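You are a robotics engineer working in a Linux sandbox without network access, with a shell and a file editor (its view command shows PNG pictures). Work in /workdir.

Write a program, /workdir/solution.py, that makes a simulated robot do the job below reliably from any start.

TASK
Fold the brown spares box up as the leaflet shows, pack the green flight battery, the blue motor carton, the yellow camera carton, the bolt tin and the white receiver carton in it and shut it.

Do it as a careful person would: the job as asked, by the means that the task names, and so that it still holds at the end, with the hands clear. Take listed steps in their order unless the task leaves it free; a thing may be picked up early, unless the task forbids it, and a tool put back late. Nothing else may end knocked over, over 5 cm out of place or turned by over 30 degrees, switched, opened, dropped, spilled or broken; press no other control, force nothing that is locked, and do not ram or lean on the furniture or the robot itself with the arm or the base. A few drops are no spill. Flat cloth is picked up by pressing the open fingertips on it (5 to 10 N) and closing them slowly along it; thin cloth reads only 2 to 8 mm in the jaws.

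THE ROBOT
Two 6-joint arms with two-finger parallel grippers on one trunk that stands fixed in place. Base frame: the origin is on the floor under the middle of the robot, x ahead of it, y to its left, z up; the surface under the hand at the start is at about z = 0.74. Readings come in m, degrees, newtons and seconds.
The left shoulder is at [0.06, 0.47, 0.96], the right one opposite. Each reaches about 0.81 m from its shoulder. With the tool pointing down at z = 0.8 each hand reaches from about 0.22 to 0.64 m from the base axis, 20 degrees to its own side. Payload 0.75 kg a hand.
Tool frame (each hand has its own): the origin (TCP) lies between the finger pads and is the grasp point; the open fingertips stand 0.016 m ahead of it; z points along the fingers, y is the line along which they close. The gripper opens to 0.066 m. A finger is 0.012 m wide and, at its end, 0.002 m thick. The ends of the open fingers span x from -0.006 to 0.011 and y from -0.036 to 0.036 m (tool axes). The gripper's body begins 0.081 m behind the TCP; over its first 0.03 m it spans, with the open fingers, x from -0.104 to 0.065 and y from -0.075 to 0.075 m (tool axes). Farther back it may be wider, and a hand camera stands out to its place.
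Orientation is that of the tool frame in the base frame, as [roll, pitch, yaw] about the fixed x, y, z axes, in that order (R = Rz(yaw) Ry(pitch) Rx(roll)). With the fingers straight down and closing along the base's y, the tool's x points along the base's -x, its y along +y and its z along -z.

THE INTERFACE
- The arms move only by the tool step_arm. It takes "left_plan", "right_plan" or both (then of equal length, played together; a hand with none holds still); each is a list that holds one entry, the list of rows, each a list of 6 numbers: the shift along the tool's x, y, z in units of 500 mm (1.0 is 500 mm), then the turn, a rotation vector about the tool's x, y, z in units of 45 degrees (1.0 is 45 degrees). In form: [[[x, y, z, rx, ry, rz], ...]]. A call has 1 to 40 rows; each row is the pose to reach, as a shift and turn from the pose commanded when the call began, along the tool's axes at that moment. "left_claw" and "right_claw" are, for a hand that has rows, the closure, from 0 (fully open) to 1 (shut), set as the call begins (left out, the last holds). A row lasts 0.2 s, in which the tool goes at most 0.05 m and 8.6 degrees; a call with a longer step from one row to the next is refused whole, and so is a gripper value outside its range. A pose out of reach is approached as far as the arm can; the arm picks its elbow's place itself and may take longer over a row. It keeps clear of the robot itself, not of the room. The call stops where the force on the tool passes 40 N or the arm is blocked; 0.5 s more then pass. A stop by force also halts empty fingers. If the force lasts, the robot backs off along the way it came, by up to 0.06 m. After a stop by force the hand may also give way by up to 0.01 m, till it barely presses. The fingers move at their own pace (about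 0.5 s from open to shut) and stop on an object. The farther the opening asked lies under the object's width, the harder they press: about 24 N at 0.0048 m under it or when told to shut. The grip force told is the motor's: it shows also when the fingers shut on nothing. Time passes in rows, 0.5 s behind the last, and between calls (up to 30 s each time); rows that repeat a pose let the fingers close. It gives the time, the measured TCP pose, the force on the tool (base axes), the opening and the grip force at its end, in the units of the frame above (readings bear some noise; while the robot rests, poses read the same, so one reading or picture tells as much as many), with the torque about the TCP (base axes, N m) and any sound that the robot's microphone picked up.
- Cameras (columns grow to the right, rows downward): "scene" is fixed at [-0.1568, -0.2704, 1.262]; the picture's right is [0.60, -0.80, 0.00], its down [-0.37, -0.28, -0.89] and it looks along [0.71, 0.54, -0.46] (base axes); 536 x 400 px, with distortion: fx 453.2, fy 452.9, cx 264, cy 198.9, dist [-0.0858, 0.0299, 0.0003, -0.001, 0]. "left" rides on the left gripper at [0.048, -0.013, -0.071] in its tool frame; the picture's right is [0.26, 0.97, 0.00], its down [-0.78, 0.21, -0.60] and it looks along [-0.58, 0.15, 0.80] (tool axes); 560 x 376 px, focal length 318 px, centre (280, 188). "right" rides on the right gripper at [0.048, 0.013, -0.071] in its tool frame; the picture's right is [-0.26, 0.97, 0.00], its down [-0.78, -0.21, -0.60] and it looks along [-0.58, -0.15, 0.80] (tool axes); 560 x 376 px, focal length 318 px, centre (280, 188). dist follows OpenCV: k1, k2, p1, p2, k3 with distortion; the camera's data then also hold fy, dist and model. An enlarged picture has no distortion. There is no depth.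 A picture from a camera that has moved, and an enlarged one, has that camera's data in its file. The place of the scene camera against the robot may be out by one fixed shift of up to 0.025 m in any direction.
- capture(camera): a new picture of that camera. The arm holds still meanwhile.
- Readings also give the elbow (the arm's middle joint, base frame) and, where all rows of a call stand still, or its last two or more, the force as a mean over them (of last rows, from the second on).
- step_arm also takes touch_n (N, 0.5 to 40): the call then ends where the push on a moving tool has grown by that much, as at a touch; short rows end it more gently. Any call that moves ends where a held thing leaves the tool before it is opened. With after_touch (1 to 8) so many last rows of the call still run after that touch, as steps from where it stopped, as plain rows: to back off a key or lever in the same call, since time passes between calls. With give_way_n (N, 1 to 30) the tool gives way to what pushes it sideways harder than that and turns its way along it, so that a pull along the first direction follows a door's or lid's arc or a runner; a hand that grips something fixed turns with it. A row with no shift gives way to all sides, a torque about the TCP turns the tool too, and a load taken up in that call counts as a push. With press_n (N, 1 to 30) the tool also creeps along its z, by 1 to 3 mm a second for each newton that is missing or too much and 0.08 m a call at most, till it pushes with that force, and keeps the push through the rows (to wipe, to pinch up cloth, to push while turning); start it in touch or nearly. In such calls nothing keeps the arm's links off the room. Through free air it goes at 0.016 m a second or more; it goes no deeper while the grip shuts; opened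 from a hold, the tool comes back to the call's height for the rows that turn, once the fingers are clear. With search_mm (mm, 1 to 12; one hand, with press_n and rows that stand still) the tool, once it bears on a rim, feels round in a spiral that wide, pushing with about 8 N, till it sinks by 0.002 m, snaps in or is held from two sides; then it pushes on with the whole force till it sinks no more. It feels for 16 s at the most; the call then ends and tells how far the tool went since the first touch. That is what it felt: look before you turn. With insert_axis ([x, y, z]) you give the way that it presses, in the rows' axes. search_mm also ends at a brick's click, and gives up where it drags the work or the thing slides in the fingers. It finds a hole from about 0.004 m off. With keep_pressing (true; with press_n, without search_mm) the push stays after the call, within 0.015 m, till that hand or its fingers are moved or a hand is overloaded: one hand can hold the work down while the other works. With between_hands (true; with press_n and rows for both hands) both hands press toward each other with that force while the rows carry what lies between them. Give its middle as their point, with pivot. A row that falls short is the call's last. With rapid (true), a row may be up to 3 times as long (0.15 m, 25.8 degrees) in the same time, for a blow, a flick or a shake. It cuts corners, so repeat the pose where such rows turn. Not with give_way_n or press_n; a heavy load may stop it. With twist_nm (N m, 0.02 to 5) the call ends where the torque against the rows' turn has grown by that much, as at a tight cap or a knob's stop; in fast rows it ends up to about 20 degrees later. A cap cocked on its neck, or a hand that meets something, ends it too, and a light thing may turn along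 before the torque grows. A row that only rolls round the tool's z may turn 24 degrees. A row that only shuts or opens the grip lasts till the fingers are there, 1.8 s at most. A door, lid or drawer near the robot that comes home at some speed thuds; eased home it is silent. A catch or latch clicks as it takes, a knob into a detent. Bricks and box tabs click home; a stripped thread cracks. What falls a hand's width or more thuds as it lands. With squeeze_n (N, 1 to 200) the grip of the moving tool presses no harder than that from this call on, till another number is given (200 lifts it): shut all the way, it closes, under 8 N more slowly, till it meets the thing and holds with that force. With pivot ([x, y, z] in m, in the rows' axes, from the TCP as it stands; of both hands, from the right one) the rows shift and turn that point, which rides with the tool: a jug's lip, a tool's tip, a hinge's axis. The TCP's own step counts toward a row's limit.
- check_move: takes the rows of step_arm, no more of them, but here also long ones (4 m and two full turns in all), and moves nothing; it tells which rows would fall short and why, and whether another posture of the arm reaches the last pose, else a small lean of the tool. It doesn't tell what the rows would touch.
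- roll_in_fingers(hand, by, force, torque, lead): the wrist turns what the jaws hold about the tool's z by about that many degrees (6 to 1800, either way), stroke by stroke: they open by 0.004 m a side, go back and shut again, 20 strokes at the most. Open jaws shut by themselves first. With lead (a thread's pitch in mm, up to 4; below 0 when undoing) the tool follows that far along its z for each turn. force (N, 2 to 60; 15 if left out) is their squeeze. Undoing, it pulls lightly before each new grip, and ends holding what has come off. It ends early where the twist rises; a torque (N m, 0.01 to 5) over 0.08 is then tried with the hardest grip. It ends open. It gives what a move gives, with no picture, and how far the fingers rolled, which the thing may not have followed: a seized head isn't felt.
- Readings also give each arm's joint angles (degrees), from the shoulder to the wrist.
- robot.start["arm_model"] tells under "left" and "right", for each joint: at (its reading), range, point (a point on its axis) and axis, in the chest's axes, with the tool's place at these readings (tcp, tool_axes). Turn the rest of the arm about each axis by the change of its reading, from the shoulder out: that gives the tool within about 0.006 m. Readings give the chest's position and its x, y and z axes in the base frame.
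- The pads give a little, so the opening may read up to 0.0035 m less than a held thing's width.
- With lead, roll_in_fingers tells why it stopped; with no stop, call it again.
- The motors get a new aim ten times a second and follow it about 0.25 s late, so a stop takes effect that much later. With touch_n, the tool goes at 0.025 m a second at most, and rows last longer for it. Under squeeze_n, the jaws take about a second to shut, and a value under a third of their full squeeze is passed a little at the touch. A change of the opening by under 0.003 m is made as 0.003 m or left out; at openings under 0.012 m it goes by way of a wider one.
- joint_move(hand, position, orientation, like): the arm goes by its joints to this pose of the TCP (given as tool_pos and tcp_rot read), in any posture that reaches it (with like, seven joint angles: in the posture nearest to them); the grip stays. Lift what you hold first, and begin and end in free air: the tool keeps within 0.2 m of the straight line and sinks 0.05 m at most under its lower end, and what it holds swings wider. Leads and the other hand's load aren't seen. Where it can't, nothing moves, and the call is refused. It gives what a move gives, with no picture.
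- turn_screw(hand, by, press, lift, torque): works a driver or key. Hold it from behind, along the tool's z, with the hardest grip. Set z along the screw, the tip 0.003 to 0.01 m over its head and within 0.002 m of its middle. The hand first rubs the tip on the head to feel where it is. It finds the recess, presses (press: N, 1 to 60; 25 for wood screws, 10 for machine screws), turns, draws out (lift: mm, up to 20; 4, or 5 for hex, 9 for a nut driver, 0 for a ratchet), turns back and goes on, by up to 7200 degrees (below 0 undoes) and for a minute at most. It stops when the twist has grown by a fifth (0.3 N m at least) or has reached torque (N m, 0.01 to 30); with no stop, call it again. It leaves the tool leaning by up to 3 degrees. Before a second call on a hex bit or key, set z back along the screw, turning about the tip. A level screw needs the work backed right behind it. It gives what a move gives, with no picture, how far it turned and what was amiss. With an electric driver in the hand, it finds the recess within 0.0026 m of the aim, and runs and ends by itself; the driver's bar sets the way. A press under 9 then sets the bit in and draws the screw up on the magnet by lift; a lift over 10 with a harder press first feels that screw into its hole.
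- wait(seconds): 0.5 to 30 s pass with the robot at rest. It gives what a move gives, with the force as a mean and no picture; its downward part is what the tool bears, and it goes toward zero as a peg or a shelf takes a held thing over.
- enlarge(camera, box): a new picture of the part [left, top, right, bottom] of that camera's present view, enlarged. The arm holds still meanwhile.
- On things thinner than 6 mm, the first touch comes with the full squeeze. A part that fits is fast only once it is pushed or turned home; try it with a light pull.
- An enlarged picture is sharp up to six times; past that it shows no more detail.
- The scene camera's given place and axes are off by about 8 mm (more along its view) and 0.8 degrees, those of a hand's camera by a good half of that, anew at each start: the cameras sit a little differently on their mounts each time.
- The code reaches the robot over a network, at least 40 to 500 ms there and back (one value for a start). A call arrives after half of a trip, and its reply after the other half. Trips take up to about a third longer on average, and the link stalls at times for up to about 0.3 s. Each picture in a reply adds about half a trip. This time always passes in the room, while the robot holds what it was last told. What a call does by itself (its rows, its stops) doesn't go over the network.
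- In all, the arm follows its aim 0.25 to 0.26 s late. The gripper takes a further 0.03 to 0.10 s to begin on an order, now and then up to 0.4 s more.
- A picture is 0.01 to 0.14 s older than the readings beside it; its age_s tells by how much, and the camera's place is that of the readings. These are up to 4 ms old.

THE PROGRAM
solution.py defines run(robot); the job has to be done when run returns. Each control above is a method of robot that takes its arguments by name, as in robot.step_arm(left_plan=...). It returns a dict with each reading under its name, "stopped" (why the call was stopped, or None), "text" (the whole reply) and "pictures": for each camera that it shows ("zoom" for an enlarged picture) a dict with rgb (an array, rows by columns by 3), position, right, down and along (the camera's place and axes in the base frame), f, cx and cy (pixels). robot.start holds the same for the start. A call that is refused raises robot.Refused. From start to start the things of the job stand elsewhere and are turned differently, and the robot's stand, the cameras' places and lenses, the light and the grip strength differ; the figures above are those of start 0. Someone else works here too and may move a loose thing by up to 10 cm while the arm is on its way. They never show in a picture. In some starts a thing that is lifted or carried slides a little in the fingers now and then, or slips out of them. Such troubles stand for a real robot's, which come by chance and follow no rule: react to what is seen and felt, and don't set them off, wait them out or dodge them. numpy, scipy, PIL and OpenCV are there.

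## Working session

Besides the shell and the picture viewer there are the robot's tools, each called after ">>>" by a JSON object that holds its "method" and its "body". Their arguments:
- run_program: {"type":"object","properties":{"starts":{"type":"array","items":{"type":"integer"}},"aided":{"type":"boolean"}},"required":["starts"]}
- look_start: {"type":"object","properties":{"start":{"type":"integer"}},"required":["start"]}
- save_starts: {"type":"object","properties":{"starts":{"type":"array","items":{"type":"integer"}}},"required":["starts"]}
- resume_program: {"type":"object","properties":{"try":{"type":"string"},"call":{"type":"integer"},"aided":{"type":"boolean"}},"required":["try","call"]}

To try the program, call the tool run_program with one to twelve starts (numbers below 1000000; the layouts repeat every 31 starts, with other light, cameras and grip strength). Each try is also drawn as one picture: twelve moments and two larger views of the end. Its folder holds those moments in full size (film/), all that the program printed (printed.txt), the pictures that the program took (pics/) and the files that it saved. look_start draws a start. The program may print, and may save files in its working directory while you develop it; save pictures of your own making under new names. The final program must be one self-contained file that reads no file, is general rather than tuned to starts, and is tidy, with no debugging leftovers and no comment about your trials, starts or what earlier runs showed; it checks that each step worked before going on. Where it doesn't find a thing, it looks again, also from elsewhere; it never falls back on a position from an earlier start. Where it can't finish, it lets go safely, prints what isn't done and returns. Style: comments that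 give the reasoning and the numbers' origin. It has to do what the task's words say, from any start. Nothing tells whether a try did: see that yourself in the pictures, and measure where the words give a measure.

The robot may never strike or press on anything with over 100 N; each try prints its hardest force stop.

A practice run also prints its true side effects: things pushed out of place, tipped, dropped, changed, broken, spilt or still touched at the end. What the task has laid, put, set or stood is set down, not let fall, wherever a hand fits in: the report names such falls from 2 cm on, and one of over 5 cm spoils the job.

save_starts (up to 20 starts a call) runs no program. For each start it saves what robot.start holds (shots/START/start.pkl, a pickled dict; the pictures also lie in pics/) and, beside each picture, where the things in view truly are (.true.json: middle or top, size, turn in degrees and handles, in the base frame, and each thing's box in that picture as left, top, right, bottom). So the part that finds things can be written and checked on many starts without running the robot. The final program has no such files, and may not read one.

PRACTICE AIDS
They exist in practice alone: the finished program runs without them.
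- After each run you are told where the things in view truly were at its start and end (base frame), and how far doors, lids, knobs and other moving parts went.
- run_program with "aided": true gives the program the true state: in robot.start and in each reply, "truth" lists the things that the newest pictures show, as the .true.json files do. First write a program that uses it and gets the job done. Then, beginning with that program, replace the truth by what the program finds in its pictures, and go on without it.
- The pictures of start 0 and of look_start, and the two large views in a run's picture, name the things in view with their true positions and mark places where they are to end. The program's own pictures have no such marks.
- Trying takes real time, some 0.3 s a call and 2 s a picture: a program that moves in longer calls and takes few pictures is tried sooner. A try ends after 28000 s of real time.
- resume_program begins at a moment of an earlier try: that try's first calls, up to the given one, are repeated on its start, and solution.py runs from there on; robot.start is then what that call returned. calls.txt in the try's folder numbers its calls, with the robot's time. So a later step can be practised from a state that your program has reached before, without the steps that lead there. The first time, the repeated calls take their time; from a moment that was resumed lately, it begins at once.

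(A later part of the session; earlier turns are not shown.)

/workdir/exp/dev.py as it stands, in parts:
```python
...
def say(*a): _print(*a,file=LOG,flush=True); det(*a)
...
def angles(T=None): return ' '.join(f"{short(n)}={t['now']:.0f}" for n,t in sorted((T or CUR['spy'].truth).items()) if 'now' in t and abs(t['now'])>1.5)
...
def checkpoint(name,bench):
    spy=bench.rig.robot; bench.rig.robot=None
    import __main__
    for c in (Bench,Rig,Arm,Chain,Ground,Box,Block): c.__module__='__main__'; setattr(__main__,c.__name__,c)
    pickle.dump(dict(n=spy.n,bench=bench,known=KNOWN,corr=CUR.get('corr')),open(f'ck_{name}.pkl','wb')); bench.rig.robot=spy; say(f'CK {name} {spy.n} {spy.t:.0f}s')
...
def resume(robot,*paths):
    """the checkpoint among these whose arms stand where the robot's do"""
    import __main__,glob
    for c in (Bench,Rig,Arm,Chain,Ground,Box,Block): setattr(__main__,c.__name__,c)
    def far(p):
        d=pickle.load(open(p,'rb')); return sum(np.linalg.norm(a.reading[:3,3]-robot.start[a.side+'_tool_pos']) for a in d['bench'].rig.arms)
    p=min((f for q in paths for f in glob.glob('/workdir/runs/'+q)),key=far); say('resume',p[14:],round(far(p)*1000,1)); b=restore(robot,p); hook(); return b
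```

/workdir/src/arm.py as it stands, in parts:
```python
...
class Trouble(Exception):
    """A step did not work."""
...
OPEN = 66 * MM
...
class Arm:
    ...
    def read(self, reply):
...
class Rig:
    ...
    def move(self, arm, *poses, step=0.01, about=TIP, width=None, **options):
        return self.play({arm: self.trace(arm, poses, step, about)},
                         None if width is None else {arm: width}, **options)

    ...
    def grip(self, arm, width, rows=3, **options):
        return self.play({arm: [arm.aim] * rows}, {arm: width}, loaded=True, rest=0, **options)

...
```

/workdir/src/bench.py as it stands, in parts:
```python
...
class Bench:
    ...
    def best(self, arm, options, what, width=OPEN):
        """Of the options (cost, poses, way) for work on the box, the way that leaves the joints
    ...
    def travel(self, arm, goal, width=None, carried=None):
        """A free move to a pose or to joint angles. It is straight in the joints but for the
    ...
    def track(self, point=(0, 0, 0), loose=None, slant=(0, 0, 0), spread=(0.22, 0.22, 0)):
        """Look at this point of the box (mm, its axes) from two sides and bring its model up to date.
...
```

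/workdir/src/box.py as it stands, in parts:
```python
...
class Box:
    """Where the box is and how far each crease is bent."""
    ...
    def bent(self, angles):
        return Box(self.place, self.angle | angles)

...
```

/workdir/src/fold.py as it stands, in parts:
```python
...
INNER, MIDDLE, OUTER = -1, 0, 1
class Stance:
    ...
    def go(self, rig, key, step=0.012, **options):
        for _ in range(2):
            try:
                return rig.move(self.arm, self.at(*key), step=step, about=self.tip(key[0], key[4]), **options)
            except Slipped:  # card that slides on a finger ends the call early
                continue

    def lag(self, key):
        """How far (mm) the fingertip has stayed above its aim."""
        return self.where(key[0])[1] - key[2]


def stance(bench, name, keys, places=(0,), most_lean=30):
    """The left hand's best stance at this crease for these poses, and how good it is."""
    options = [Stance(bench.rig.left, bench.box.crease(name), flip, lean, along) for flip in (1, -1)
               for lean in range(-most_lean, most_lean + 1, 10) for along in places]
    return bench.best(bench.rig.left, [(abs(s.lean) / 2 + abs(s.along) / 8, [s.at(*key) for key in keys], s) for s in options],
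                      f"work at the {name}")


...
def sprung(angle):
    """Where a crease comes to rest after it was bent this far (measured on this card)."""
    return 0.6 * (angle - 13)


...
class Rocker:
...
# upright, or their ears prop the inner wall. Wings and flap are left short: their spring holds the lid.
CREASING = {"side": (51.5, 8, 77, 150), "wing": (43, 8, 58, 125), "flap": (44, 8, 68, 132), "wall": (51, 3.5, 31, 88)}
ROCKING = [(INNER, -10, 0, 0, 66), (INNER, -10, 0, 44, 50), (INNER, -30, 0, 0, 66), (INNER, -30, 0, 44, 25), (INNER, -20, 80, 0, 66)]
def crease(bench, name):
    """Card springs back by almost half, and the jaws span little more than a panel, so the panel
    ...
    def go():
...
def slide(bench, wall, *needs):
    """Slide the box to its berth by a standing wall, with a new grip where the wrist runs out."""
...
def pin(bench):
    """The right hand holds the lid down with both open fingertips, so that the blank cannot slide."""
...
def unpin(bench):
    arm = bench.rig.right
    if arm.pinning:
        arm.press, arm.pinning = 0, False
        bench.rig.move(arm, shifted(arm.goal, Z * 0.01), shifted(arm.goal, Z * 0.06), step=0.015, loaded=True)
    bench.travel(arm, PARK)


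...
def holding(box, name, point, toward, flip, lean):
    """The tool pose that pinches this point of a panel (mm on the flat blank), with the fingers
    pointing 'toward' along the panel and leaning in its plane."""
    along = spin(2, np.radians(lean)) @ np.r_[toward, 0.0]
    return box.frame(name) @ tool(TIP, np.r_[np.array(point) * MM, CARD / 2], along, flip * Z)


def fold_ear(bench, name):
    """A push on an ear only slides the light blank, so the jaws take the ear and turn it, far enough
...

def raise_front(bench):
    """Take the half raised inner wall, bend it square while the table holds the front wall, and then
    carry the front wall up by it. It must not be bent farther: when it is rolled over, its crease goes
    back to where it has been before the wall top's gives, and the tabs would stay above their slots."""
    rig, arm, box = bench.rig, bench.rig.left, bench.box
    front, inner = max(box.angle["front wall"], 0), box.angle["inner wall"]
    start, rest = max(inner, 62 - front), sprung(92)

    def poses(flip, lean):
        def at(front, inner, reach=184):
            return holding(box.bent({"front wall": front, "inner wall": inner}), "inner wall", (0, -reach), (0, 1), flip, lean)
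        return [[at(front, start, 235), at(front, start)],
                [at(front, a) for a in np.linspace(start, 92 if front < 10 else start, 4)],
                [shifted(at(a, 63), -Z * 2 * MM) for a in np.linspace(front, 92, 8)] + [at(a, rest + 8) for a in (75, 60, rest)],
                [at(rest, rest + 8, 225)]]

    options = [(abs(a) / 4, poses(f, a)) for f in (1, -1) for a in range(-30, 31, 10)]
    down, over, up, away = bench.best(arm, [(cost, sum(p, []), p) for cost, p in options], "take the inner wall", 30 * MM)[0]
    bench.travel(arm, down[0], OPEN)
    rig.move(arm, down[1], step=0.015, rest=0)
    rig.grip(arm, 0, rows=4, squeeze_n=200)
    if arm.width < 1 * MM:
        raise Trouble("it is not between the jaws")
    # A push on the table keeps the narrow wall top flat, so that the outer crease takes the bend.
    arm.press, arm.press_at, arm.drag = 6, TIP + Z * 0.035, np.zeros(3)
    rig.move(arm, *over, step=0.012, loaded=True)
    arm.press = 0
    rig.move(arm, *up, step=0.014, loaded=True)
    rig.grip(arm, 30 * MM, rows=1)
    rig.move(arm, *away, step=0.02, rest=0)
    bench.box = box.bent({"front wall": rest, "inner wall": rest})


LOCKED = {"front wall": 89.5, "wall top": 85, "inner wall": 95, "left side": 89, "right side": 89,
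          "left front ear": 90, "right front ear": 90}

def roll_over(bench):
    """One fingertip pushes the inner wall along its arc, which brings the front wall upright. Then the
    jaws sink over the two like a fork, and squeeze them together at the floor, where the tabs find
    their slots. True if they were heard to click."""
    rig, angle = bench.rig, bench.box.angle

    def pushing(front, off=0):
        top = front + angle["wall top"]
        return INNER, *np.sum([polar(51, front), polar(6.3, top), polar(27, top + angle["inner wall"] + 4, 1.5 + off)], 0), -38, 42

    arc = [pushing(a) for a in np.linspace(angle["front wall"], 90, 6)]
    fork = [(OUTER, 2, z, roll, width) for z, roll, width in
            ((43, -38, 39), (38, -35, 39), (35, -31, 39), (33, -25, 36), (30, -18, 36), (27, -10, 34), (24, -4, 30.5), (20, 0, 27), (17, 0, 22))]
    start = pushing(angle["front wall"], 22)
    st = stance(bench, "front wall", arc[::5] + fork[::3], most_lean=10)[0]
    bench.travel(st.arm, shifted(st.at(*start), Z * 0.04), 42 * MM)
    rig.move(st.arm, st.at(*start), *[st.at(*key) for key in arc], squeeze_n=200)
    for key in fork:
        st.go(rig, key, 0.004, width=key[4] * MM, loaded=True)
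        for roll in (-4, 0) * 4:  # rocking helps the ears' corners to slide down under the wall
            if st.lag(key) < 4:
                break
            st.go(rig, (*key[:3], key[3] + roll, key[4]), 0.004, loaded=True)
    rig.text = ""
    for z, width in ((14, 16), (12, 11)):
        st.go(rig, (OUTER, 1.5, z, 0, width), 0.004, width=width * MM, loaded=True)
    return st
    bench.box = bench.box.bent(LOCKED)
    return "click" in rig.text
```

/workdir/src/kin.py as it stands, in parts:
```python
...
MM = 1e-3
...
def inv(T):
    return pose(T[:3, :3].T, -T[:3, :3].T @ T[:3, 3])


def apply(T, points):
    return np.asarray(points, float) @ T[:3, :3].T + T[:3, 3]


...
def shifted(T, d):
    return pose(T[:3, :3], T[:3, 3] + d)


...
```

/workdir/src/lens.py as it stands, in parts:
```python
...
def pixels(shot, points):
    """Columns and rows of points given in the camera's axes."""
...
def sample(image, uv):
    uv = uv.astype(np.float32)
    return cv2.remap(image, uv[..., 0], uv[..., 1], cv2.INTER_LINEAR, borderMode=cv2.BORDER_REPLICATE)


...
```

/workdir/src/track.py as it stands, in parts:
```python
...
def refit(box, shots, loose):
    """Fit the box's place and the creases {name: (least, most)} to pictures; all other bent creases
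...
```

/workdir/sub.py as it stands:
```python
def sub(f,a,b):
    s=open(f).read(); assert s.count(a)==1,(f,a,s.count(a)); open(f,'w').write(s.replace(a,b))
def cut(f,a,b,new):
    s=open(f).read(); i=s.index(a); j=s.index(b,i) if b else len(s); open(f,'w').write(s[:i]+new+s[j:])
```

>>> {"method": "resume_program", "body": {"try": "075_start24", "call": 308, "aided": true}}

```text
start 24: the program ran to its end; ended at 663 s after 41 calls; force stops 0; side effects: spares box front is still touched; spares box inner is still touched; spares box lid is still touched; spares box flap is still touched; picture: runs/077_start24/film.png
truly, at the start (base frame, m): brown spares box middle [0.415, 0.201, 0.741], turned 169.0 degrees; green flight battery middle [0.404, -0.264, 0.76], turned 88.0 degrees; brown spares box inside top [0.415, 0.199, 0.743], turned 169.0 degrees; blue motor carton middle [0.533, -0.286, 0.759], turned 89.0 degrees; yellow camera carton middle [0.471, -0.231, 0.759], turned 80.0 degrees; bolt tin middle [0.346, -0.213, 0.756], turned 85.0 degrees; white receiver carton middle [0.297, -0.273, 0.756], turned 79.0 degrees; picking board middle [0.419, -0.253, 0.743], turned 85.0 degrees; brown spares box lid flap middle [0.353, -0.13, 0.741], turned to 0.0 degrees (shut 90.0, open 0.0); brown spares box back wall middle [0.393, 0.085, 0.741], turned to -0.0 degrees (shut 90.0, open 0.0); brown spares box right back ear middle [0.274, 0.108, 0.741], turned to 0.0 degrees (shut 90.0, open 0.0); brown spares box left lid wing middle [0.482, -0.048, 0.741], turned to 0.0 degrees (shut 90.0, open 0.0); brown spares box lid middle [0.373, -0.025, 0.741], turned to 0.0 degrees (shut 90.0, open 0.0); brown spares box right side middle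 [0.295, 0.223, 0.741], turned to 0.0 degrees (shut 90.0, open 0.0); brown spares box right lid wing middle [0.262, -0.007, 0.741], turned to 0.0 degrees (shut 90.0, open 0.0); brown spares box left back ear middle [0.513, 0.064, 0.741], turned to 0.0 degrees (shut 90.0, open 0.0)
truly, at the end (base frame, m): brown spares box middle [0.406, 0.239, 0.741], turned -180.0 degrees; green flight battery middle [0.404, -0.264, 0.76], turned 88.0 degrees; brown spares box inside top [0.406, 0.237, 0.743], turned -180.0 degrees; blue motor carton middle [0.533, -0.286, 0.759], turned 89.0 degrees; yellow camera carton middle [0.471, -0.231, 0.759], turned 80.0 degrees; bolt tin middle [0.346, -0.213, 0.756], turned 85.0 degrees; white receiver carton middle [0.297, -0.273, 0.756], turned 79.0 degrees; brown spares box inner wall middle [0.406, 0.319, 0.773], turned to 112.8 degrees (shut 90.0, open 0.0); brown spares box front wall middle [0.406, 0.331, 0.767], turned to 89.4 degrees (shut 90.0, open 0.0); brown spares box lid flap middle [0.406, -0.098, 0.741], turned to -0.0 degrees (shut 90.0, open 0.0); brown spares box wall top middle [0.406, 0.329, 0.795], turned to 50.4 degrees (shut 90.0, open 0.0); brown spares box left front ear middle [0.474, 0.328, 0.768], turned to 89.6 degrees (shut 90.0, open 0.0); brown spares box right front ear middle [0.337, 0.328, 0.768], turned to 89.6 degrees (shut 90.0, open 0.0); brown spares box lid middle [0.406, 0.01, 0.742], turned to -0.1 degrees (shut 90.0, open 0.0); brown spares box left side middle [0.503, 0.239, 0.767], turned to 87.7 degrees (shut 90.0, open 0.0); brown spares box right side middle [0.308, 0.239, 0.767], turned to 87.7 degrees (shut 90.0, open 0.0)
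truly, parts that move: brown spares box lid flap turns from 90 (shut) to 0 (open) degrees: 0 at the start, -0.1 to 2.3 on the way, -0 at the end; brown spares box back wall turns from 90 (shut) to 0 (open) degrees: -0 at the start, -0 to -0 on the way, -0 at the end; brown spares box right back ear turns from 90 (shut) to 0 (open) degrees: 0 at the start, 0 to 0 on the way, 0 at the end; brown spares box left lid wing turns from 90 (shut) to 0 (open) degrees: 0 at the start, 0 to 0.2 on the way, 0.2 at the end; brown spares box lid turns from 90 (shut) to 0 (open) degrees: 0 at the start, -0.5 to 0 on the way, -0.1 at the end; brown spares box right side turns from 90 (shut) to 0 (open) degrees: 0 at the start, 0 to 88 on the way, 87.7 at the end; brown spares box right lid wing turns from 90 (shut) to 0 (open) degrees: 0 at the start, 0 to 0.4 on the way, 0.4 at the end; brown spares box left back ear turns from 90 (shut) to 0 (open) degrees: 0 at the start, 0 to 0 on the way, 0 at the end
```

```bash
cd /workdir; W=130 ./lg 077 24 1 70;  ./dt 077 24 '^ +(33[3-9]|3[4-6][0-9]) '
```

```text
resume 075_start24/ck_u.pkl 0.2
 333 639s l go [-3.5 -92.1 21.4] [-3.4 -69.2 23.2] w=22.9 g=5 F=[-10. 5. 1.] | FW=90 IW=125 LFE=90 LS=87 RFE=90 RS=87 WT=28 @406,240,2,-180
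 334 641s l go [-3.6 -92.2 19.4] [-3.5 -75.2 19.6] w=17.0 g=7 F=[6. -4. 13.] | FW=90 IW=123 LFE=90 LS=87 RFE=90 RS=87 WT=41 @406,240,1,-180
 335 642s l go [-3.5 -92.2 15.9] [-3.4 -80.4 16.1] w=11.8 g=4 F=[-2. 2. 10.] | FW=90 IW=122 LFE=90 LS=87 RFE=90 RS=87 WT=52 @406,240,1,-180
 336 644s l go [-0.1 -92.2 10.7] [0. -79.7 11.9] w=12.6 g=4 F=[-3. 5. -0.] | FW=90 IW=123 LFE=90 LS=88 RFE=90 RS=88 WT=51 @406,240,2,-180
 337 646s l go [-0.1 -92.2 9.9] [0. -83.7 10.7] w=8.5 g=25 F=[-9. 4. 5.] | FW=90 IW=121 LFE=90 LS=88 LF=2 RFE=90 RS=88 WT=58 @405,240,6,-180
 338 647s l go [-0. -91.9 10.] [0. -83.8 10.1] w=8.1 g=24 F=[8. -3. 14.] | FW=90 IW=120 LFE=90 LS=88 RFE=90 RS=88 WT=60 @405,240,1,-180
 339 648s l go [-0.2 -92.2 10.] [-0.1 -83.7 9.5] w=8.5 g=25 F=[9. -4. 13.] | FW=90 IW=119 LFE=90 LS=88 RFE=90 RS=88 WT=60 @405,240,1,-180
 340 650s l go [-0.2 -93. 10.3] [-0.2 -83.5 9.] w=9.6 g=25 F=[8. -5. 11.] | FW=90 IW=119 LFE=90 LS=88 RFE=90 RS=88 WT=61 @405,240,1,-180
 341 651s l go [-0.4 -95.7 10.7] [-0.4 -83.3 8.1] w=12.6 g=25 F=[11. -7. 15.] | FW=90 IW=118 LFE=90 LS=88 RFE=90 RS=88 WT=61 @405,240,1,-180
 342 653s l go [-0.2 -92. 10.3] [-0. -80.6 11.3] w=11.5 g=3 F=[-9. 4. -6.] | FW=90 IW=120 LFE=90 LS=88 RFE=90 RS=88 WT=56 @405,240,2,-180
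 343 655s l go [0.3 -91.9 9.5] [0.4 -83.4 10.3] w=8.5 g=24 F=[-11. 4. 3.] | FW=90 IW=120 LFE=90 LS=88 RFE=90 RS=88 WT=59 @405,240,4,-180
 344 656s l go [0.3 -91.4 9.4] [0.3 -83.3 9.4] w=8.1 g=23 F=[10. -5. 15.] | FW=90 IW=119 LFE=90 LS=88 RFE=90 RS=88 WT=60 @405,240,1,-180
 345 658s l go [0.1 -92.4 9.7] [0.2 -83.6 8.8] w=8.9 g=24 F=[5. -5. 11.] | FW=90 IW=118 LFE=90 LS=88 RFE=90 RS=88 WT=61 @405,240,1,-180
 346 659s l go [-0.1 -96.5 10.2] [-0. -84.1 7.7] w=12.6 g=25 F=[11. -8. 13.] | FW=90 IW=118 LFE=90 LS=88 RFE=90 RS=88 WT=62 @405,239,1,-180
 347 660s l go [-0.2 -100.7 11.] [-0.1 -84.1 5.7] w=17.4 g=25 F=[9. -10. 12.] | FW=90 IW=118 LFE=90 LS=88 RFE=90 RS=88 WT=62 @405,239,1,-180
 348 662s l grip<run [-0. -100.8 11.3] [0. -83.6 5.6] w=18.1 g=14 F=[10. -11. 8.] | FW=90 IW=118 LFE=90 LS=88 RFE=90 RS=88 WT=62 @406,239,2,-180
 349 663s l grip<run [0.4 -101.6 12.7] [0.8 -72.4 3.2] w=30.7 g=2 F=[5. -4. 4.] | FW=89 IW=113 LFE=90 LS=88 RFE=90 RS=88 WT=50 @406,239,1,-180
```

```bash
cd /workdir; for r in 050 051 052; do echo "== $r"; W=150 ./lg $r 6 1 9; done; sed -n '/^def roll_over/,/^def /p' runs/052_start6/solution.py | cut -c1-220 | head -40
```

```text
== 050
[263 442s] x 30 w=48.0 F=[12. 5. -5.] tip=[ -1. -103.5 53.3]: FW=58 IW=10 LFE=80 RFE=81 WT=78 box 426,350,2 172.0
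[264 444s] x -2 w=48.4 F=[11. 8. -3.] tip=[ -1.7 -76.6 54.5]: FW=86 IW=10 LFE=101 LS=78 RFE=100 RS=78 WT=62 box 426,350,1 172.0
[265 446s] z 28 w=39.0 F=[6. 4. 3.] tip=[ -2.9 -75.3 46.4]: FW=92 IW=14 LFE=110 LS=84 RFE=110 RS=84 WT=67 box 426,350,1 172.0
[266 448s] z 20 w=34.7 F=[ 1. 4. 16.] tip=[ -3.7 -76.4 41.9]: FW=91 IW=18 LFE=109 LS=90 RFE=109 RS=90 WT=79 box 426,350,1 172.0
[268 450s] z 18 w=22.2 F=[7. 4. 7.] tip=[ -5.7 -82.1 31.3]: FW=90 IW=45 LFE=91 LS=90 RFE=91 RS=90 WT=98 box 426,350,1 172.0
[269 452s] z 18 w=18.3 F=[10. -3. 3.] tip=[ -5.9 -83.7 28.1]: FW=90 IW=59 LFE=90 LS=90 RFE=90 RS=90 WT=98 box 426,350,1 172.0
[271 454s] squeezed w=17.5 F=[ 3. -1. -0.] tip=[ -6. -83.9 28.2]: FW=90 IW=60 LFE=90 LS=90 RFE=90 RS=90 WT=98 box 426,350,1 172.0
[273 455s] open w=30.0 F=[-1. -1. 2.] tip=[ -5.6 -84. 28.6]: FW=90 IW=50 LFE=90 LS=90 RFE=90 RS=90 WT=97 box 426,350,1 172.0
[275 457s] rolled: FW=50 IW=31 LFE=82 RFE=81 WT=68 box 426,350,2 172.0
== 051
[263 442s] x 30 w=48.0 F=[10. 5. -5.] tip=[ -0.6 -103.9 53.2]: FW=59 IW=10 LFE=81 RFE=81 WT=78 box 426,350,2 172.0
[264 444s] x -2 w=48.4 F=[10. 8. -2.] tip=[ -1.8 -76.5 54.3]: FW=86 IW=10 LFE=101 LS=78 RFE=101 RS=78 WT=61 box 426,350,1 172.0
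[265 446s] z 28 w=39.4 F=[7. 3. 2.] tip=[ -3.1 -75.1 46.3]: FW=92 IW=14 LFE=111 LS=84 RFE=111 RS=84 WT=68 box 426,350,1 172.0
[266 448s] z 20 w=34.7 F=[ 0. 4. 15.] tip=[ -3.3 -76.7 42. ]: FW=91 IW=18 LFE=108 LS=90 RFE=108 RS=90 WT=79 box 426,350,1 172.0
[267 451s] z 14 w=30.4 F=[-7. 4. 34.] tip=[ -4.3 -77.3 42.6]: FW=91 IW=27 LFE=105 LS=92 RFE=105 RS=92 WT=81 box 429,349,1 172.0
 STOP 268 row 4 (left hand): the force on the tool passed its limit a
== 052
[263 442s] x 30 w=48.0 F=[ 6. 3. -4.] tip=[ -0.6 -104. 53.4]: FW=58 IW=10 LFE=80 RFE=81 WT=78 box 426,350,2 172.0
[264 444s] x -2 w=48.8 F=[ 8. 8. -3.] tip=[ -2.1 -76.1 54.4]: FW=86 IW=10 LFE=101 LS=78 RFE=101 RS=78 WT=61 box 426,350,1 172.0
[265 446s] z 28 w=39.0 F=[6. 2. 1.] tip=[ -3.2 -75.2 46.4]: FW=92 IW=13 LFE=111 LS=84 RFE=111 RS=84 WT=68 box 426,350,1 172.0
[266 448s] z 20 w=30.4 F=[4. 4. 4.] tip=[ -4.2 -79.4 37.2]: FW=89 IW=16 LFE=91 LS=90 RFE=92 RS=90 WT=96 box 426,350,1 172.0
[267 450s] z 19 w=22.2 F=[8. 3. 7.] tip=[ -5.3 -81.6 31. ]: FW=90 IW=45 LFE=90 LS=90 RFE=90 RS=90 WT=98 box 426,350,1 172.0
[268 452s] z 22 w=21.1 F=[13. 1. 0.] tip=[ -5.5 -81.9 29.1]: FW=90 IW=52 LFE=90 LS=90 RFE=90 RS=90 WT=98 box 426,350,1 172.0
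[269 454s] z 24 w=29.6 F=[10. -0. 0.] tip=[ -3.7 -77.8 29. ]: FW=90 IW=41 LFE=90 LS=90 RFE=90 RS=90 WT=97 box 426,350,1 172.0
[270 455s] z 11 w=30.0 F=[2. 1. 9.] tip=[ -1. -78.1 12.2]: FW=90 IW=55 LFE=90 LS=90 RFE=90 RS=90 WT=98 box 426,350,1 172.0
[272 457s] z 13 w=22.2 F=[-0. -5. -7.] tip=[ -0.8 -81.5 15.3]: FW=89 IW=64 LFE=90 LS=90 RFE=90 RS=90 WT=96 box 426,350,3 172.0
def roll_over(rig, arm, box):
    st, _ = best_stance([arm], box.crease("front wall"), [(1, 70, 36, -38, 48), (1, 2, 36, -38, 48), (1, 2, 22, 0, 10)], leans=(0, 10, -10))
    rig.swing(arm, arm.solve(st.at(st.OUTER, 85, 80, -38, 48)), width=48 * MM)
    rig.move(arm, st.at(st.OUTER, 70, 36, -38, 48), step=0.015, rest=0)
    for x in (30, -2):
        rig.move(arm, st.at(st.OUTER, x, 36, -38, 48), step=0.008, about=st.tip(1, 48))
        note(rig, arm, f"x {x}")
    for z, roll, w, sq in ((28, -33, 38, 7), (20, -24, 31, 7), (19, -10, 21, 7), (22, 0, 20, 7), (24, 3, 29, 200), (11, 5, 29, 200), (13, -3, 0, 24)):
        rig.move(arm, st.at(st.OUTER, -1 if sq == 7 else 0, z, roll, max(w, 9)), step=0.004, about=st.tip(1, w), width=w * MM, squeeze_n=sq, loaded=True)
        note(rig, arm, f"z {z}")
        if z < 15:
            snap(rig, 'z', box.place[:3, 3] + [0, .09, .03], 45)
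    rig.grip(arm, 0, squeeze_n=24)
    note(rig, arm, "squeezed")
    rig.grip(arm, 14 * MM, rows=2, squeeze_n=200)
    note(rig, arm, "open")
    snap(rig, 'sq', box.place[:3, 3] + [0, .09, .03], 45)
    rig.grip(arm, 30 * MM, rows=2, squeeze_n=200)
    note(rig, arm, "open")
    rig.move(arm, st.at(st.MIDDLE, -3, 90, 0, 24), step=0.015)


def note(*a):
```

```bash
cd /workdir; cat exp/off.py | head -30; ls runs/073_start24/rf_* | head -8
```

```text
# offline helpers
import sys,json,pickle,glob
sys.path[:0]=['/workdir/src']
from survey import *
np.set_printoptions(precision=2,suppress=True,linewidth=200)
def load_shot(png):
    s=json.load(open(png.replace('.png','.json'))); s['rgb']=cv2.imread(png)[:,:,::-1].copy(); return s
def posed(arm,s):
    s['q']=arm.chain.inverse(camera_pose(s)@inv(arm.told_mount)); s['pose']=arm.true(s['q'])@arm.mount
    points=hand_points(OPEN); s['open']=np.ones(s['rgb'].shape[:2],np.uint8)
    s['open']-=cv2.dilate(painted(s,[apply(arm.true(s['q']),points[(k*points[:,1]>0)&(points[:,2]>-.06)]) for k in (-1,1)]),np.ones((13,13))); return s
def truth(n):
    T={}
    for f in glob.glob(f'/workdir/shots/{n}/pics/*.true.json'):
        d=json.load(open(f)); d=d['things'] if isinstance(d,dict) else d
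        for t in d: T[t['name']]=t
    return T
def start(n): return pickle.load(open(f'/workdir/shots/{n}/start.pkl','rb'))
def place(n): b=truth(n)['brown spares box']; return on_table(*b['centre'][:2],np.radians(b['yaw']),.74)
def load_ck(path):
    import __main__
    for c in (Bench,Rig,Arm,Chain,Ground,Box,Block): setattr(__main__,c.__name__,c)
    return pickle.load(open(path,'rb'))
runs/073_start24/rf_0054.pkl
runs/073_start24/rf_0076.pkl
runs/073_start24/rf_0090.pkl
runs/073_start24/rf_0109.pkl
runs/073_start24/rf_0125.pkl
runs/073_start24/rf_0135.pkl
runs/073_start24/rf_0139.pkl
runs/073_start24/rf_0160.pkl
```

```bash
cd /workdir; cat > exp/o8.py <<'E'
exec(open('/workdir/exp/off.py').read())
out=[]
for f in ('073_start1/rf_0252','073_start24/rf_0248'):
    d=pickle.load(open(f'/workdir/runs/{f}.pkl','rb')); sh=[]
    for s in d['shots']:
        sh.append(dict(s['cam'],rgb=cv2.imdecode(np.frombuffer(s['png'],np.uint8),1)[:,:,::-1].copy(),pose=s['pose'],open=np.unpackbits(s['open']).reshape(376,560)))
    _,b=refit(Box(d['place'],d['angle']),sh,{})
    for s in sh:
        xs,ys=np.meshgrid(np.arange(-100,100,.2),np.arange(-105,-70,.2)); P=np.dstack([xs,ys,0*xs+3])*MM
        im=sample(s['rgb'],pixels(s,apply(inv(s['pose'])@b.place,P)))[:,:,::-1].copy()
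        for y in (-91.5,-85.2): cv2.line(im,(490,int((y+105)*5)),(510,int((y+105)*5)),(0,0,255))
        out.append(im)
cv2.imwrite('/workdir/m0.png',np.vstack(out))
E
python3 exp/o8.py
```

```text
(no output)
```

View /workdir/m0.png

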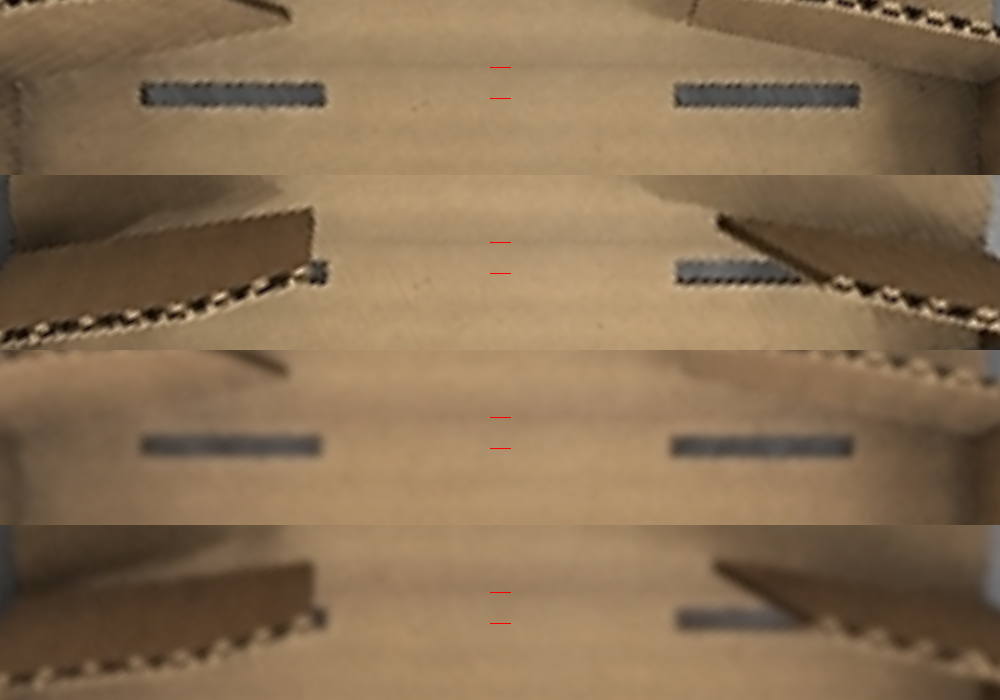

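```bash
cd /workdir
python3 - <<'E'
from sub import *
F='src/fold.py'
sub(F,'"wall": (51, 3.5, 31, 88)','"top": (57.3, 3.5, 50, 116)')
cut(F,"def raise_front","LOCKED =",'''def raise_front(bench):
    """Take the standing inner wall and carry the front wall up by it. A push would only lift the blank."""
    rig, arm, box = bench.rig, bench.rig.left, bench.box
    front, top, rest = max(box.angle["front wall"], 0), box.angle["wall top"], sprung(92)
    start = max(top, 65 - front)

    def poses(flip, lean):
        def at(front, top, reach=184):
            return holding(box.bent({"front wall": front, "wall top": top}), "inner wall", (0, -reach), (0, 1), flip, lean)
        return ([at(front, start, 235), at(front, start)] + [shifted(at(a, 62), -Z * 2 * MM) for a in np.linspace(front, 92, 8)]
                + [at(a, top) for a in (75, 60, rest)] + [at(rest, top, 225)])

    above, held, *turn, away = bench.best(arm, [(abs(a) / 4, poses(f, a), poses(f, a)) for f in (1, -1) for a in range(-30, 31, 10)],
                                          "take the inner wall", 30 * MM)[0]
    bench.travel(arm, above, 50 * MM)
    rig.move(arm, held, step=0.015, rest=0)
    rig.grip(arm, 0, rows=4, squeeze_n=200)
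    if arm.width < 1 * MM:
        raise Trouble("it is not between the jaws")
    rig.move(arm, *turn, step=0.014)
    rig.grip(arm, 30 * MM, rows=1)
    rig.move(arm, away, step=0.02, rest=0)
    bench.box = box.bent({"front wall": rest})


''')
cut(F,"def roll_over",None,'''def roll_over(bench):
    """The open jaws push the front wall upright and sink over it like a fork, with the inner fingertip
    on the inner wall's arc. For the last 20 degrees the tabs scrape along the floor, which takes the
    jaws' whole force at the wall's very edge. True if the tabs were heard to click into their slots."""
    rig = bench.rig
    fork = [(OUTER, *key) for key in ((-1, 36, -38, 48), (0.5, 33.5, -33, 47), (0.5, 31.5, -28, 46), (1, 29.5, -25, 45.5), (1, 28, -22, 45),
                                      (1.5, 25, -16, 42), (1.5, 22, -10, 39), (1.5, 18, -4, 35), (1.5, 12, 0, 30), (1.5, 4, 3, 27))]
    start = (OUTER, 95, 36, -38, 48)
    st = stance(bench, "front wall", [start] + fork[::3], most_lean=10)[0]
    bench.travel(st.arm, shifted(st.at(*start), Z * 0.04), 48 * MM)
    st.go(rig, start, 0.015, rest=0, squeeze_n=200)
    for key in fork:
        st.go(rig, key, 0.008 if key is fork[0] else 0.004, width=key[4] * MM, loaded=True)
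        for roll in (-5, 0) * 4:  # rocking lets the ears slide back to the front wall
            if st.lag(key) < 4:
                break
            st.go(rig, (*key[:3], key[3] + roll, key[4]), 0.004, loaded=True)
    rig.text = ""
    for _ in range(4):
        for roll in (0, -6, 4):
            st.go(rig, (OUTER, 1.5, 3.5, roll, max(st.arm.width / MM - 8, 9)), 0.004, width=0, loaded=True)
        if st.arm.width < 10 * MM:
            st.go(rig, (OUTER, 3, 3.5, 0, 13), 0.004, width=13 * MM, loaded=True, rest=3)
        if "click" in rig.text:
            break
    rig.grip(st.arm, 30 * MM if "click" in rig.text else OPEN, rows=2)
    st.go(rig, (MIDDLE, -3, 90, 0, 30), 0.015)
    bench.box = bench.box.bent(LOCKED)
    return "click" in rig.text
''')
E
cat > exp/e45.py <<'E'
from dev import *
@guarded
def run(robot):
    bench=resume(robot,'075_*/ck_e.pkl')
    crease(bench,'wall top'); checkpoint('i',bench)
    pin(bench); raise_front(bench); bench.track((0,-70,0),{'front wall':(0,100),'wall top':(30,110)}); checkpoint('u',bench)
    ok=roll_over(bench); say(ok,angles()); bench.track((0,-70,0),{'front wall':(30,100)});  checkpoint('f',bench)
    if not ok: return
    for n in ('left back ear','right back ear'): fold_ear(bench,n)
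    unpin(bench); checkpoint('b',bench)
    for n in ('right lid wing','left lid wing','lid flap'):
        slide(bench,'front wall',.42,[(-60,-140),(60,-140),(-155,245),(155,245),(0,385)],n); crease(bench,n)
    checkpoint('w',bench)
E
./b exp/e45.py
```

```text
(no output)
```

>>> {"method": "resume_program", "body": {"try": "075_start24", "call": 244, "aided": true}}

```text
start 24: the program ran to its end; ended at 797 s after 185 calls; force stops 0; side effects: spares box flap is still touched; picture: runs/078_start24/film.png
truly, at the start (base frame, m): brown spares box middle [0.415, 0.201, 0.741], turned 169.0 degrees; green flight battery middle [0.404, -0.264, 0.76], turned 88.0 degrees; brown spares box inside top [0.415, 0.199, 0.743], turned 169.0 degrees; blue motor carton middle [0.533, -0.286, 0.759], turned 89.0 degrees; yellow camera carton middle [0.471, -0.231, 0.759], turned 80.0 degrees; bolt tin middle [0.346, -0.213, 0.756], turned 85.0 degrees; white receiver carton middle [0.297, -0.273, 0.756], turned 79.0 degrees; picking board middle [0.419, -0.253, 0.743], turned 85.0 degrees; brown spares box lid flap middle [0.353, -0.13, 0.741], turned to 0.0 degrees (shut 90.0, open 0.0); brown spares box back wall middle [0.393, 0.085, 0.741], turned to -0.0 degrees (shut 90.0, open 0.0); brown spares box right back ear middle [0.274, 0.108, 0.741], turned to 0.0 degrees (shut 90.0, open 0.0); brown spares box left lid wing middle [0.482, -0.048, 0.741], turned to 0.0 degrees (shut 90.0, open 0.0); brown spares box lid middle [0.373, -0.025, 0.741], turned to 0.0 degrees (shut 90.0, open 0.0); brown spares box right side middle [0.295, 0.223, 0.741], turned to 0.0 degrees (shut 90.0, open 0.0); brown spares box right lid wing middle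 [0.262, -0.007, 0.741], turned to 0.0 degrees (shut 90.0, open 0.0); brown spares box left back ear middle [0.513, 0.064, 0.741], turned to 0.0 degrees (shut 90.0, open 0.0)
truly, at the end (base frame, m): brown spares box middle [0.426, 0.258, 0.742], turned 177.0 degrees; green flight battery middle [0.404, -0.264, 0.76], turned 88.0 degrees; brown spares box inside top [0.426, 0.257, 0.743], turned 177.0 degrees; blue motor carton middle [0.533, -0.286, 0.759], turned 89.0 degrees; yellow camera carton middle [0.471, -0.231, 0.759], turned 80.0 degrees; bolt tin middle [0.346, -0.213, 0.756], turned 85.0 degrees; white receiver carton middle [0.297, -0.273, 0.756], turned 79.0 degrees; brown spares box lid flap middle [0.407, -0.078, 0.741], turned to 0.1 degrees (shut 90.0, open 0.0); brown spares box lid middle [0.413, 0.029, 0.742], turned to -0.2 degrees (shut 90.0, open 0.0); brown spares box right lid wing middle [0.301, 0.032, 0.742], turned to 0.3 degrees (shut 90.0, open 0.0); brown spares box left lid wing middle [0.525, 0.02, 0.742], turned to 0.2 degrees (shut 90.0, open 0.0); picking board middle [0.419, -0.253, 0.743], turned 85.0 degrees; brown spares box right side middle [0.326, 0.264, 0.767], turned to 82.2 degrees (shut 90.0, open 0.0); brown spares box inner wall middle [0.432, 0.361, 0.8], turned to 71.3 degrees (shut 90.0, open 0.0); brown spares box right front ear middle [0.36, 0.355, 0.771], turned to 81.3 degrees (shut 90.0, open 0.0); brown spares box wall top middle [0.433, 0.382, 0.785], turned to 28.1 degrees (shut 90.0, open 0.0)
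truly, parts that move: brown spares box lid flap turns from 90 (shut) to 0 (open) degrees: 0 at the start, -0.1 to 13.7 on the way, 0.1 at the end; brown spares box back wall turns from 90 (shut) to 0 (open) degrees: -0 at the start, -0 to 0.1 on the way, -0 at the end; brown spares box right back ear turns from 90 (shut) to 0 (open) degrees: 0 at the start, -6 to 0 on the way, -6 at the end; brown spares box left lid wing turns from 90 (shut) to 0 (open) degrees: 0 at the start, 0 to 0.2 on the way, 0.2 at the end; brown spares box lid turns from 90 (shut) to 0 (open) degrees: 0 at the start, -1.1 to 2.2 on the way, -0.2 at the end; brown spares box right side turns from 90 (shut) to 0 (open) degrees: 0 at the start, 0 to 88 on the way, 82.2 at the end; brown spares box right lid wing turns from 90 (shut) to 0 (open) degrees: 0 at the start, 0 to 0.4 on the way, 0.3 at the end; brown spares box left back ear turns from 90 (shut) to 0 (open) degrees: 0 at the start, -7.7 to 0 on the way, -7.7 at the end
```

```bash
cd /workdir; W=130 ./lg 078 24 1 70;  ./dt 078 24 'l (go|roll|grip<roll).* FW=' | cut -d' ' -f2,5-
```

```text
resume 075_start24/ck_e.pkl 0.5
 248 493s fit 0.96 e 1,0,-0.5 @403,243,180
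 269 526s fit 1.00 e 1,-1,-0.5 @405,244,180 WT 14/4?
 283 550s fit 1.00 e 0,-1,-0.6 @405,244,180 WT 15/4?
 297 573s fit 0.99 e 0,-1,-0.6 @405,244,180 WT 23/11?
 311 597s fit 0.97 e 0,0,-0.6 @405,243,180 WT 25/11?
 325 621s fit 0.99 e -0,-0,-0.6 @405,244,180 WT 26/11?
 339 646s fit 0.97 e -0,-0,-0.7 @406,244,180 WT 32/14?
 353 669s fit 0.98 e -0,-0,-0.7 @406,244,180 WT 36/17?
 373 701s fit 0.93 e 0,-0,-0.7 @406,244,180 WT 64/20?
CK i 373 701s
 383 724s fit 0.90 e 1,-0,-0.6 @404,244,180 FW 29/38? WT 72/20?
CK u 383 724s
False FW=86 IW=102 LFE=89 LS=88 L=2 LF=14 RFE=89 RS=88 WT=35
 429 797s fit 0.97 e 1,-10,-1.1 @424,272,176 FW 60/52?
CK f 429 797s
423 grip<roll_over [-1. -120.9 3.7] [-0.3 -55. 4.] w=65.9 g=1 F=[-2. 3. -7.] | FW=85 IW=94 LFE=89 LS=88 RFE=89 RS=88 WT=40 @406,239,2,-180
```

```bash
cd /workdir; ./dt 078 24 '^ +(25[0-9]|26[0-4]|27[4-8]|28[89]|29[0-1]) '; ./dt 078 24 '^ +(38[4-9]|39[0-9]|40[0-5]) ' | cut -d' ' -f2,6-
```

```text
 250 500s l __init__ [1.6 -204.3 8.7] [2.6 -138.4 8.6] w=65.9 g=0 F=[0. 0. 5.] | LFE=80 RFE=80 @406,239,2,-180
 251 502s l bear<__init__ [-0.3 -178.4 2.2] [-0. -112.7 6.6] w=65.9 g=0 F=[6. -2. 4.] | LFE=80 RFE=80 @406,239,2,-180
 252 503s l bear<__init__ [-1.2 -178.4 1.1] [-0.6 -112.7 5.5] w=65.9 g=0 F=[-3. -1. 12.] | LFE=80 RFE=80 @406,239,2,-180
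 253 504s l go [0.5 -178. 7.9] [0.8 -112.1 8.] w=65.9 g=0 F=[1. 1. -8.] | LFE=80 RFE=80 @406,239,2,-180
 254 505s l go [1.2 -205. 7.9] [2. -139.1 7.9] w=65.9 g=0 F=[-9. 2. -6.] | LFE=80 RFE=80 @406,239,2,-180
 255 506s l bear<__init__ [0.5 -205. 3.8] [1.3 -139.1 1.5] w=65.9 g=0 F=[10. -3. 9.] | LFE=80 RFE=80 @406,239,2,-180
 256 507s l bear<__init__ [0.4 -204.8 3.5] [1.3 -139.3 1.2] w=65.5 g=0 F=[7. -2. 17.] | LFE=80 RFE=80 @406,239,1,-180
 257 508s l bear<__init__ [0.8 -204. -1.7] [1.6 -138.2 1.3] w=65.9 g=0 F=[-1. 1. 7.] | LFE=80 RFE=80 @406,239,2,-180
 258 509s l bear<__init__ [0.7 -204.3 -2.1] [1.4 -138.4 0.9] w=65.9 g=0 F=[-4. 3. 25.] | LFE=80 RFE=80 @406,239,1,-180
 259 510s l to<peel [0.8 -201.1 -2.2] [1.2 -138.6 0.7] w=62.5 g=9 F=[3. -4. 26.] | LFE=80 RFE=80 @406,239,2,-180
 260 512s l to<peel [0.6 -198.1 2.4] [1. -138.5 1.] w=59.6 g=9 F=[6. -5. 20.] | IW=2 LFE=80 RFE=80 WT=3 @406,239,1,-180
 261 513s l to<peel [0.1 -192.9 21.4] [0.6 -137.9 1.6] w=58.5 g=10 F=[9. -7. 24.] | IW=13 LFE=80 RFE=80 WT=13 @406,239,1,-180
 262 516s l to<peel [-0.4 -178.9 39.5] [-0.2 -138.2 2.8] w=54.8 g=7 F=[9. -9. 26.] | IW=35 LFE=80 RFE=80 WT=17 @406,239,1,-180
 263 517s l to<leave [-0.6 -180.3 41.] [-0.1 -138.4 3.] w=56.6 g=0 F=[-2. 4. 4.] | IW=12 LFE=80 RFE=80 WT=4 @406,239,2,-180
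 264 518s l to<leave [-0.8 -186. 46.4] [-0.2 -138.5 2.9] w=64.4 g=0 F=[-4. 6. 5.] | IW=12 LFE=80 RFE=80 WT=4 @406,239,2,-180
 274 534s l to<bend [1.5 -196.1 0.9] [2.1 -138.4 0.9] w=57.7 g=2 F=[5. -5. 28.] | IW=12 LFE=80 RFE=80 WT=4 @407,239,1,-180
 275 537s l to<bend [0.6 -191.9 23.1] [1.3 -138.2 2.] w=57.7 g=0 F=[10. -6. 25.] | IW=24 LFE=80 RFE=80 WT=12 @407,239,1,-180
 276 539s l to<bend [0.2 -177. 41.1] [0.9 -137.1 2.6] w=55.5 g=0 F=[10. -7. 26.] | IW=12 LFE=80 RFE=80 WT=4 @407,239,1,-180
 277 540s l to<leave [0.1 -177.5 41.5] [0.9 -137.2 2.3] w=56.2 g=0 F=[4. 2. 18.] | IW=12 LFE=80 RFE=80 WT=4 @407,239,2,-180
 278 542s l to<leave [0.1 -183.6 48.3] [0.9 -136.8 3.1] w=65.1 g=0 F=[-4. 9. 6.] | IW=12 LFE=80 RFE=80 WT=4 @407,239,2,-180
 288 558s l to<bend [1.1 -195.8 0.6] [2. -138.1 0.7] w=57.7 g=1 F=[7. -5. 28.] | IW=12 LFE=80 RFE=80 WT=4 @407,239,1,-180
 289 560s l to<bend [0.4 -189.7 22.1] [1.3 -137.7 1.6] w=55.9 g=0 F=[11. -7. 26.] | IW=28 LFE=80 RFE=80 WT=14 @407,239,1,-180
 290 562s l to<bend [0.3 -175.5 40.1] [0.9 -136.6 2.6] w=54.0 g=0 F=[8. -8. 23.] | IW=35 LFE=80 RFE=80 WT=32 @407,239,1,-180
 291 563s l to<leave [0. -176.8 41.7] [0.8 -136.7 2.7] w=55.9 g=0 F=[9. -2. 18.] | IW=32 LFE=80 RFE=80 WT=28 @407,239,1,-180
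384 [0.8 -182.2 77.] [1.1 -144.3 106.6] w=48.1 g=0 F=[-1. 0. 4.] | FW=38 IW=46 LFE=80 RFE=80 WT=20 @407,239,2,-180
385 [0.7 -184.7 37.] [1.3 -146.9 66.7] w=48.1 g=0 F=[-2. 1. 4.] | FW=38 IW=46 LFE=80 RFE=80 WT=20 @407,239,2,-180
386 [0.4 -94. 38.9] [0.7 -55.7 68.6] w=48.5 g=2 F=[5. -6. 1.] | FW=88 IW=54 LFE=90 LS=78 RFE=91 RS=78 WT=22 @407,239,1,-180
387 [-1. -93.7 36.3] [-0.8 -53.4 62.7] w=48.1 g=0 F=[1. -3. -3.] | FW=90 IW=62 LFE=92 LS=78 RFE=93 RS=78 WT=22 @407,239,1,180
388 [-0.7 -92.2 36.2] [-0.4 -52.5 57.5] w=45.1 g=0 F=[1. -3. -0.] | FW=91 IW=69 LFE=94 LS=79 RFE=95 RS=79 WT=21 @408,239,1,180
389 [-1.7 -93.1 36.1] [-0.9 -52.4 55.3] w=45.1 g=1 F=[3. -4. 2.] | FW=91 IW=72 LFE=94 LS=79 RFE=95 RS=79 WT=22 @408,239,1,180
390 [-1.8 -94.5 32.6] [-1.5 -54.7 55.6] w=45.9 g=2 F=[-3. -0. 6.] | FW=88 IW=71 LFE=90 LS=80 RFE=90 RS=80 WT=26 @408,239,1,180
391 [-2.3 -93.1 34.1] [-1.8 -51.4 51.3] w=45.1 g=0 F=[2. -3. 1.] | FW=91 IW=75 LFE=94 LS=80 RFE=94 RS=80 WT=25 @408,239,1,180
392 [-1.2 -94.5 31.3] [-0.9 -54. 52.] w=45.5 g=1 F=[-4. -0. 5.] | FW=87 IW=74 LFE=89 LS=80 RFE=89 RS=80 WT=28 @408,239,1,180
393 [-1.9 -92.5 32.9] [-1.7 -52.5 44.9] w=41.8 g=1 F=[0. 1. 2.] | FW=91 IW=85 LFE=93 LS=81 RFE=93 RS=81 WT=25 @408,239,1,180
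394 [29. 315.2 2.1] [-19.9 359.4 1.9] w=65.9 g=0 F=[-8. -7. 17.] | FW=91 IW=84 LFE=93 LS=82 RFE=93 RS=82 WT=26 @408,239,1,180
395 [-1.4 -94. 29.7] [-1.6 -53.5 41.6] w=42.2 g=2 F=[1. -2. 10.] | FW=91 IW=88 LFE=93 LS=82 RFE=93 RS=82 WT=27 @408,239,1,180
396 [-2.5 -92.4 28.1] [-2.1 -53.5 35.5] w=39.6 g=2 F=[7. -4. 12.] | FW=91 IW=94 LFE=92 LS=83 RFE=92 RS=83 WT=29 @408,239,1,180
397 [-1.5 -93.9 25.5] [-1.2 -55.7 35.9] w=39.6 g=2 F=[-11. 2. -3.] | FW=88 IW=94 LFE=89 LS=83 RFE=89 RS=83 WT=32 @408,239,1,180
398 [-2.9 -92.9 25.] [-2.7 -58. 31.3] w=35.5 g=2 F=[-1. -0. 0.] | FW=90 IW=101 LFE=91 LS=84 RFE=91 RS=84 WT=32 @407,239,1,-180
399 [28. 315.2 2.1] [-20.8 359.4 1.9] w=65.9 g=0 F=[-6. -6. 19.] | FW=89 IW=101 LFE=90 LS=84 RFE=90 RS=84 WT=32 @407,239,1,-180
400 [-3.8 -93.3 21.7] [-3.6 -57.9 24.5] w=35.5 g=2 F=[7. -3. 8.] | FW=89 IW=104 LFE=90 LS=85 RFE=90 RS=85 WT=35 @407,239,1,-180
401 [-3.5 -93.3 19.1] [-3.3 -63. 19.3] w=30.3 g=2 F=[3. -1. 0.] | FW=89 IW=110 LFE=90 LS=86 RFE=90 RS=86 WT=38 @407,239,2,-180
402 [28. 315. 2.2] [-20.9 359.2 1.9] w=65.9 g=0 F=[-10. -10. 14.] | FW=89 IW=110 LFE=90 LS=86 RFE=90 RS=86 WT=38 @407,239,2,-180
403 [-1. -93.1 14.4] [-0.7 -62.8 14.4] w=30.3 g=1 F=[3. 0. 5.] | FW=89 IW=114 LFE=90 LS=86 RFE=90 RS=86 WT=38 @407,239,1,-180
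404 [-0.4 -93.7 4.7] [-0.2 -66.3 3.2] w=27.4 g=1 F=[2. -1. 0.] | FW=90 IW=117 LFE=90 LS=87 RFE=90 RS=87 WT=39 @407,239,2,-180
405 [28. 315. 2.3] [-20.9 359.2 1.9] w=65.9 g=0 F=[2. -1. 13.] | FW=90 IW=117 LFE=90 LS=87 RFE=90 RS=87 WT=38 @407,239,2,-180
```

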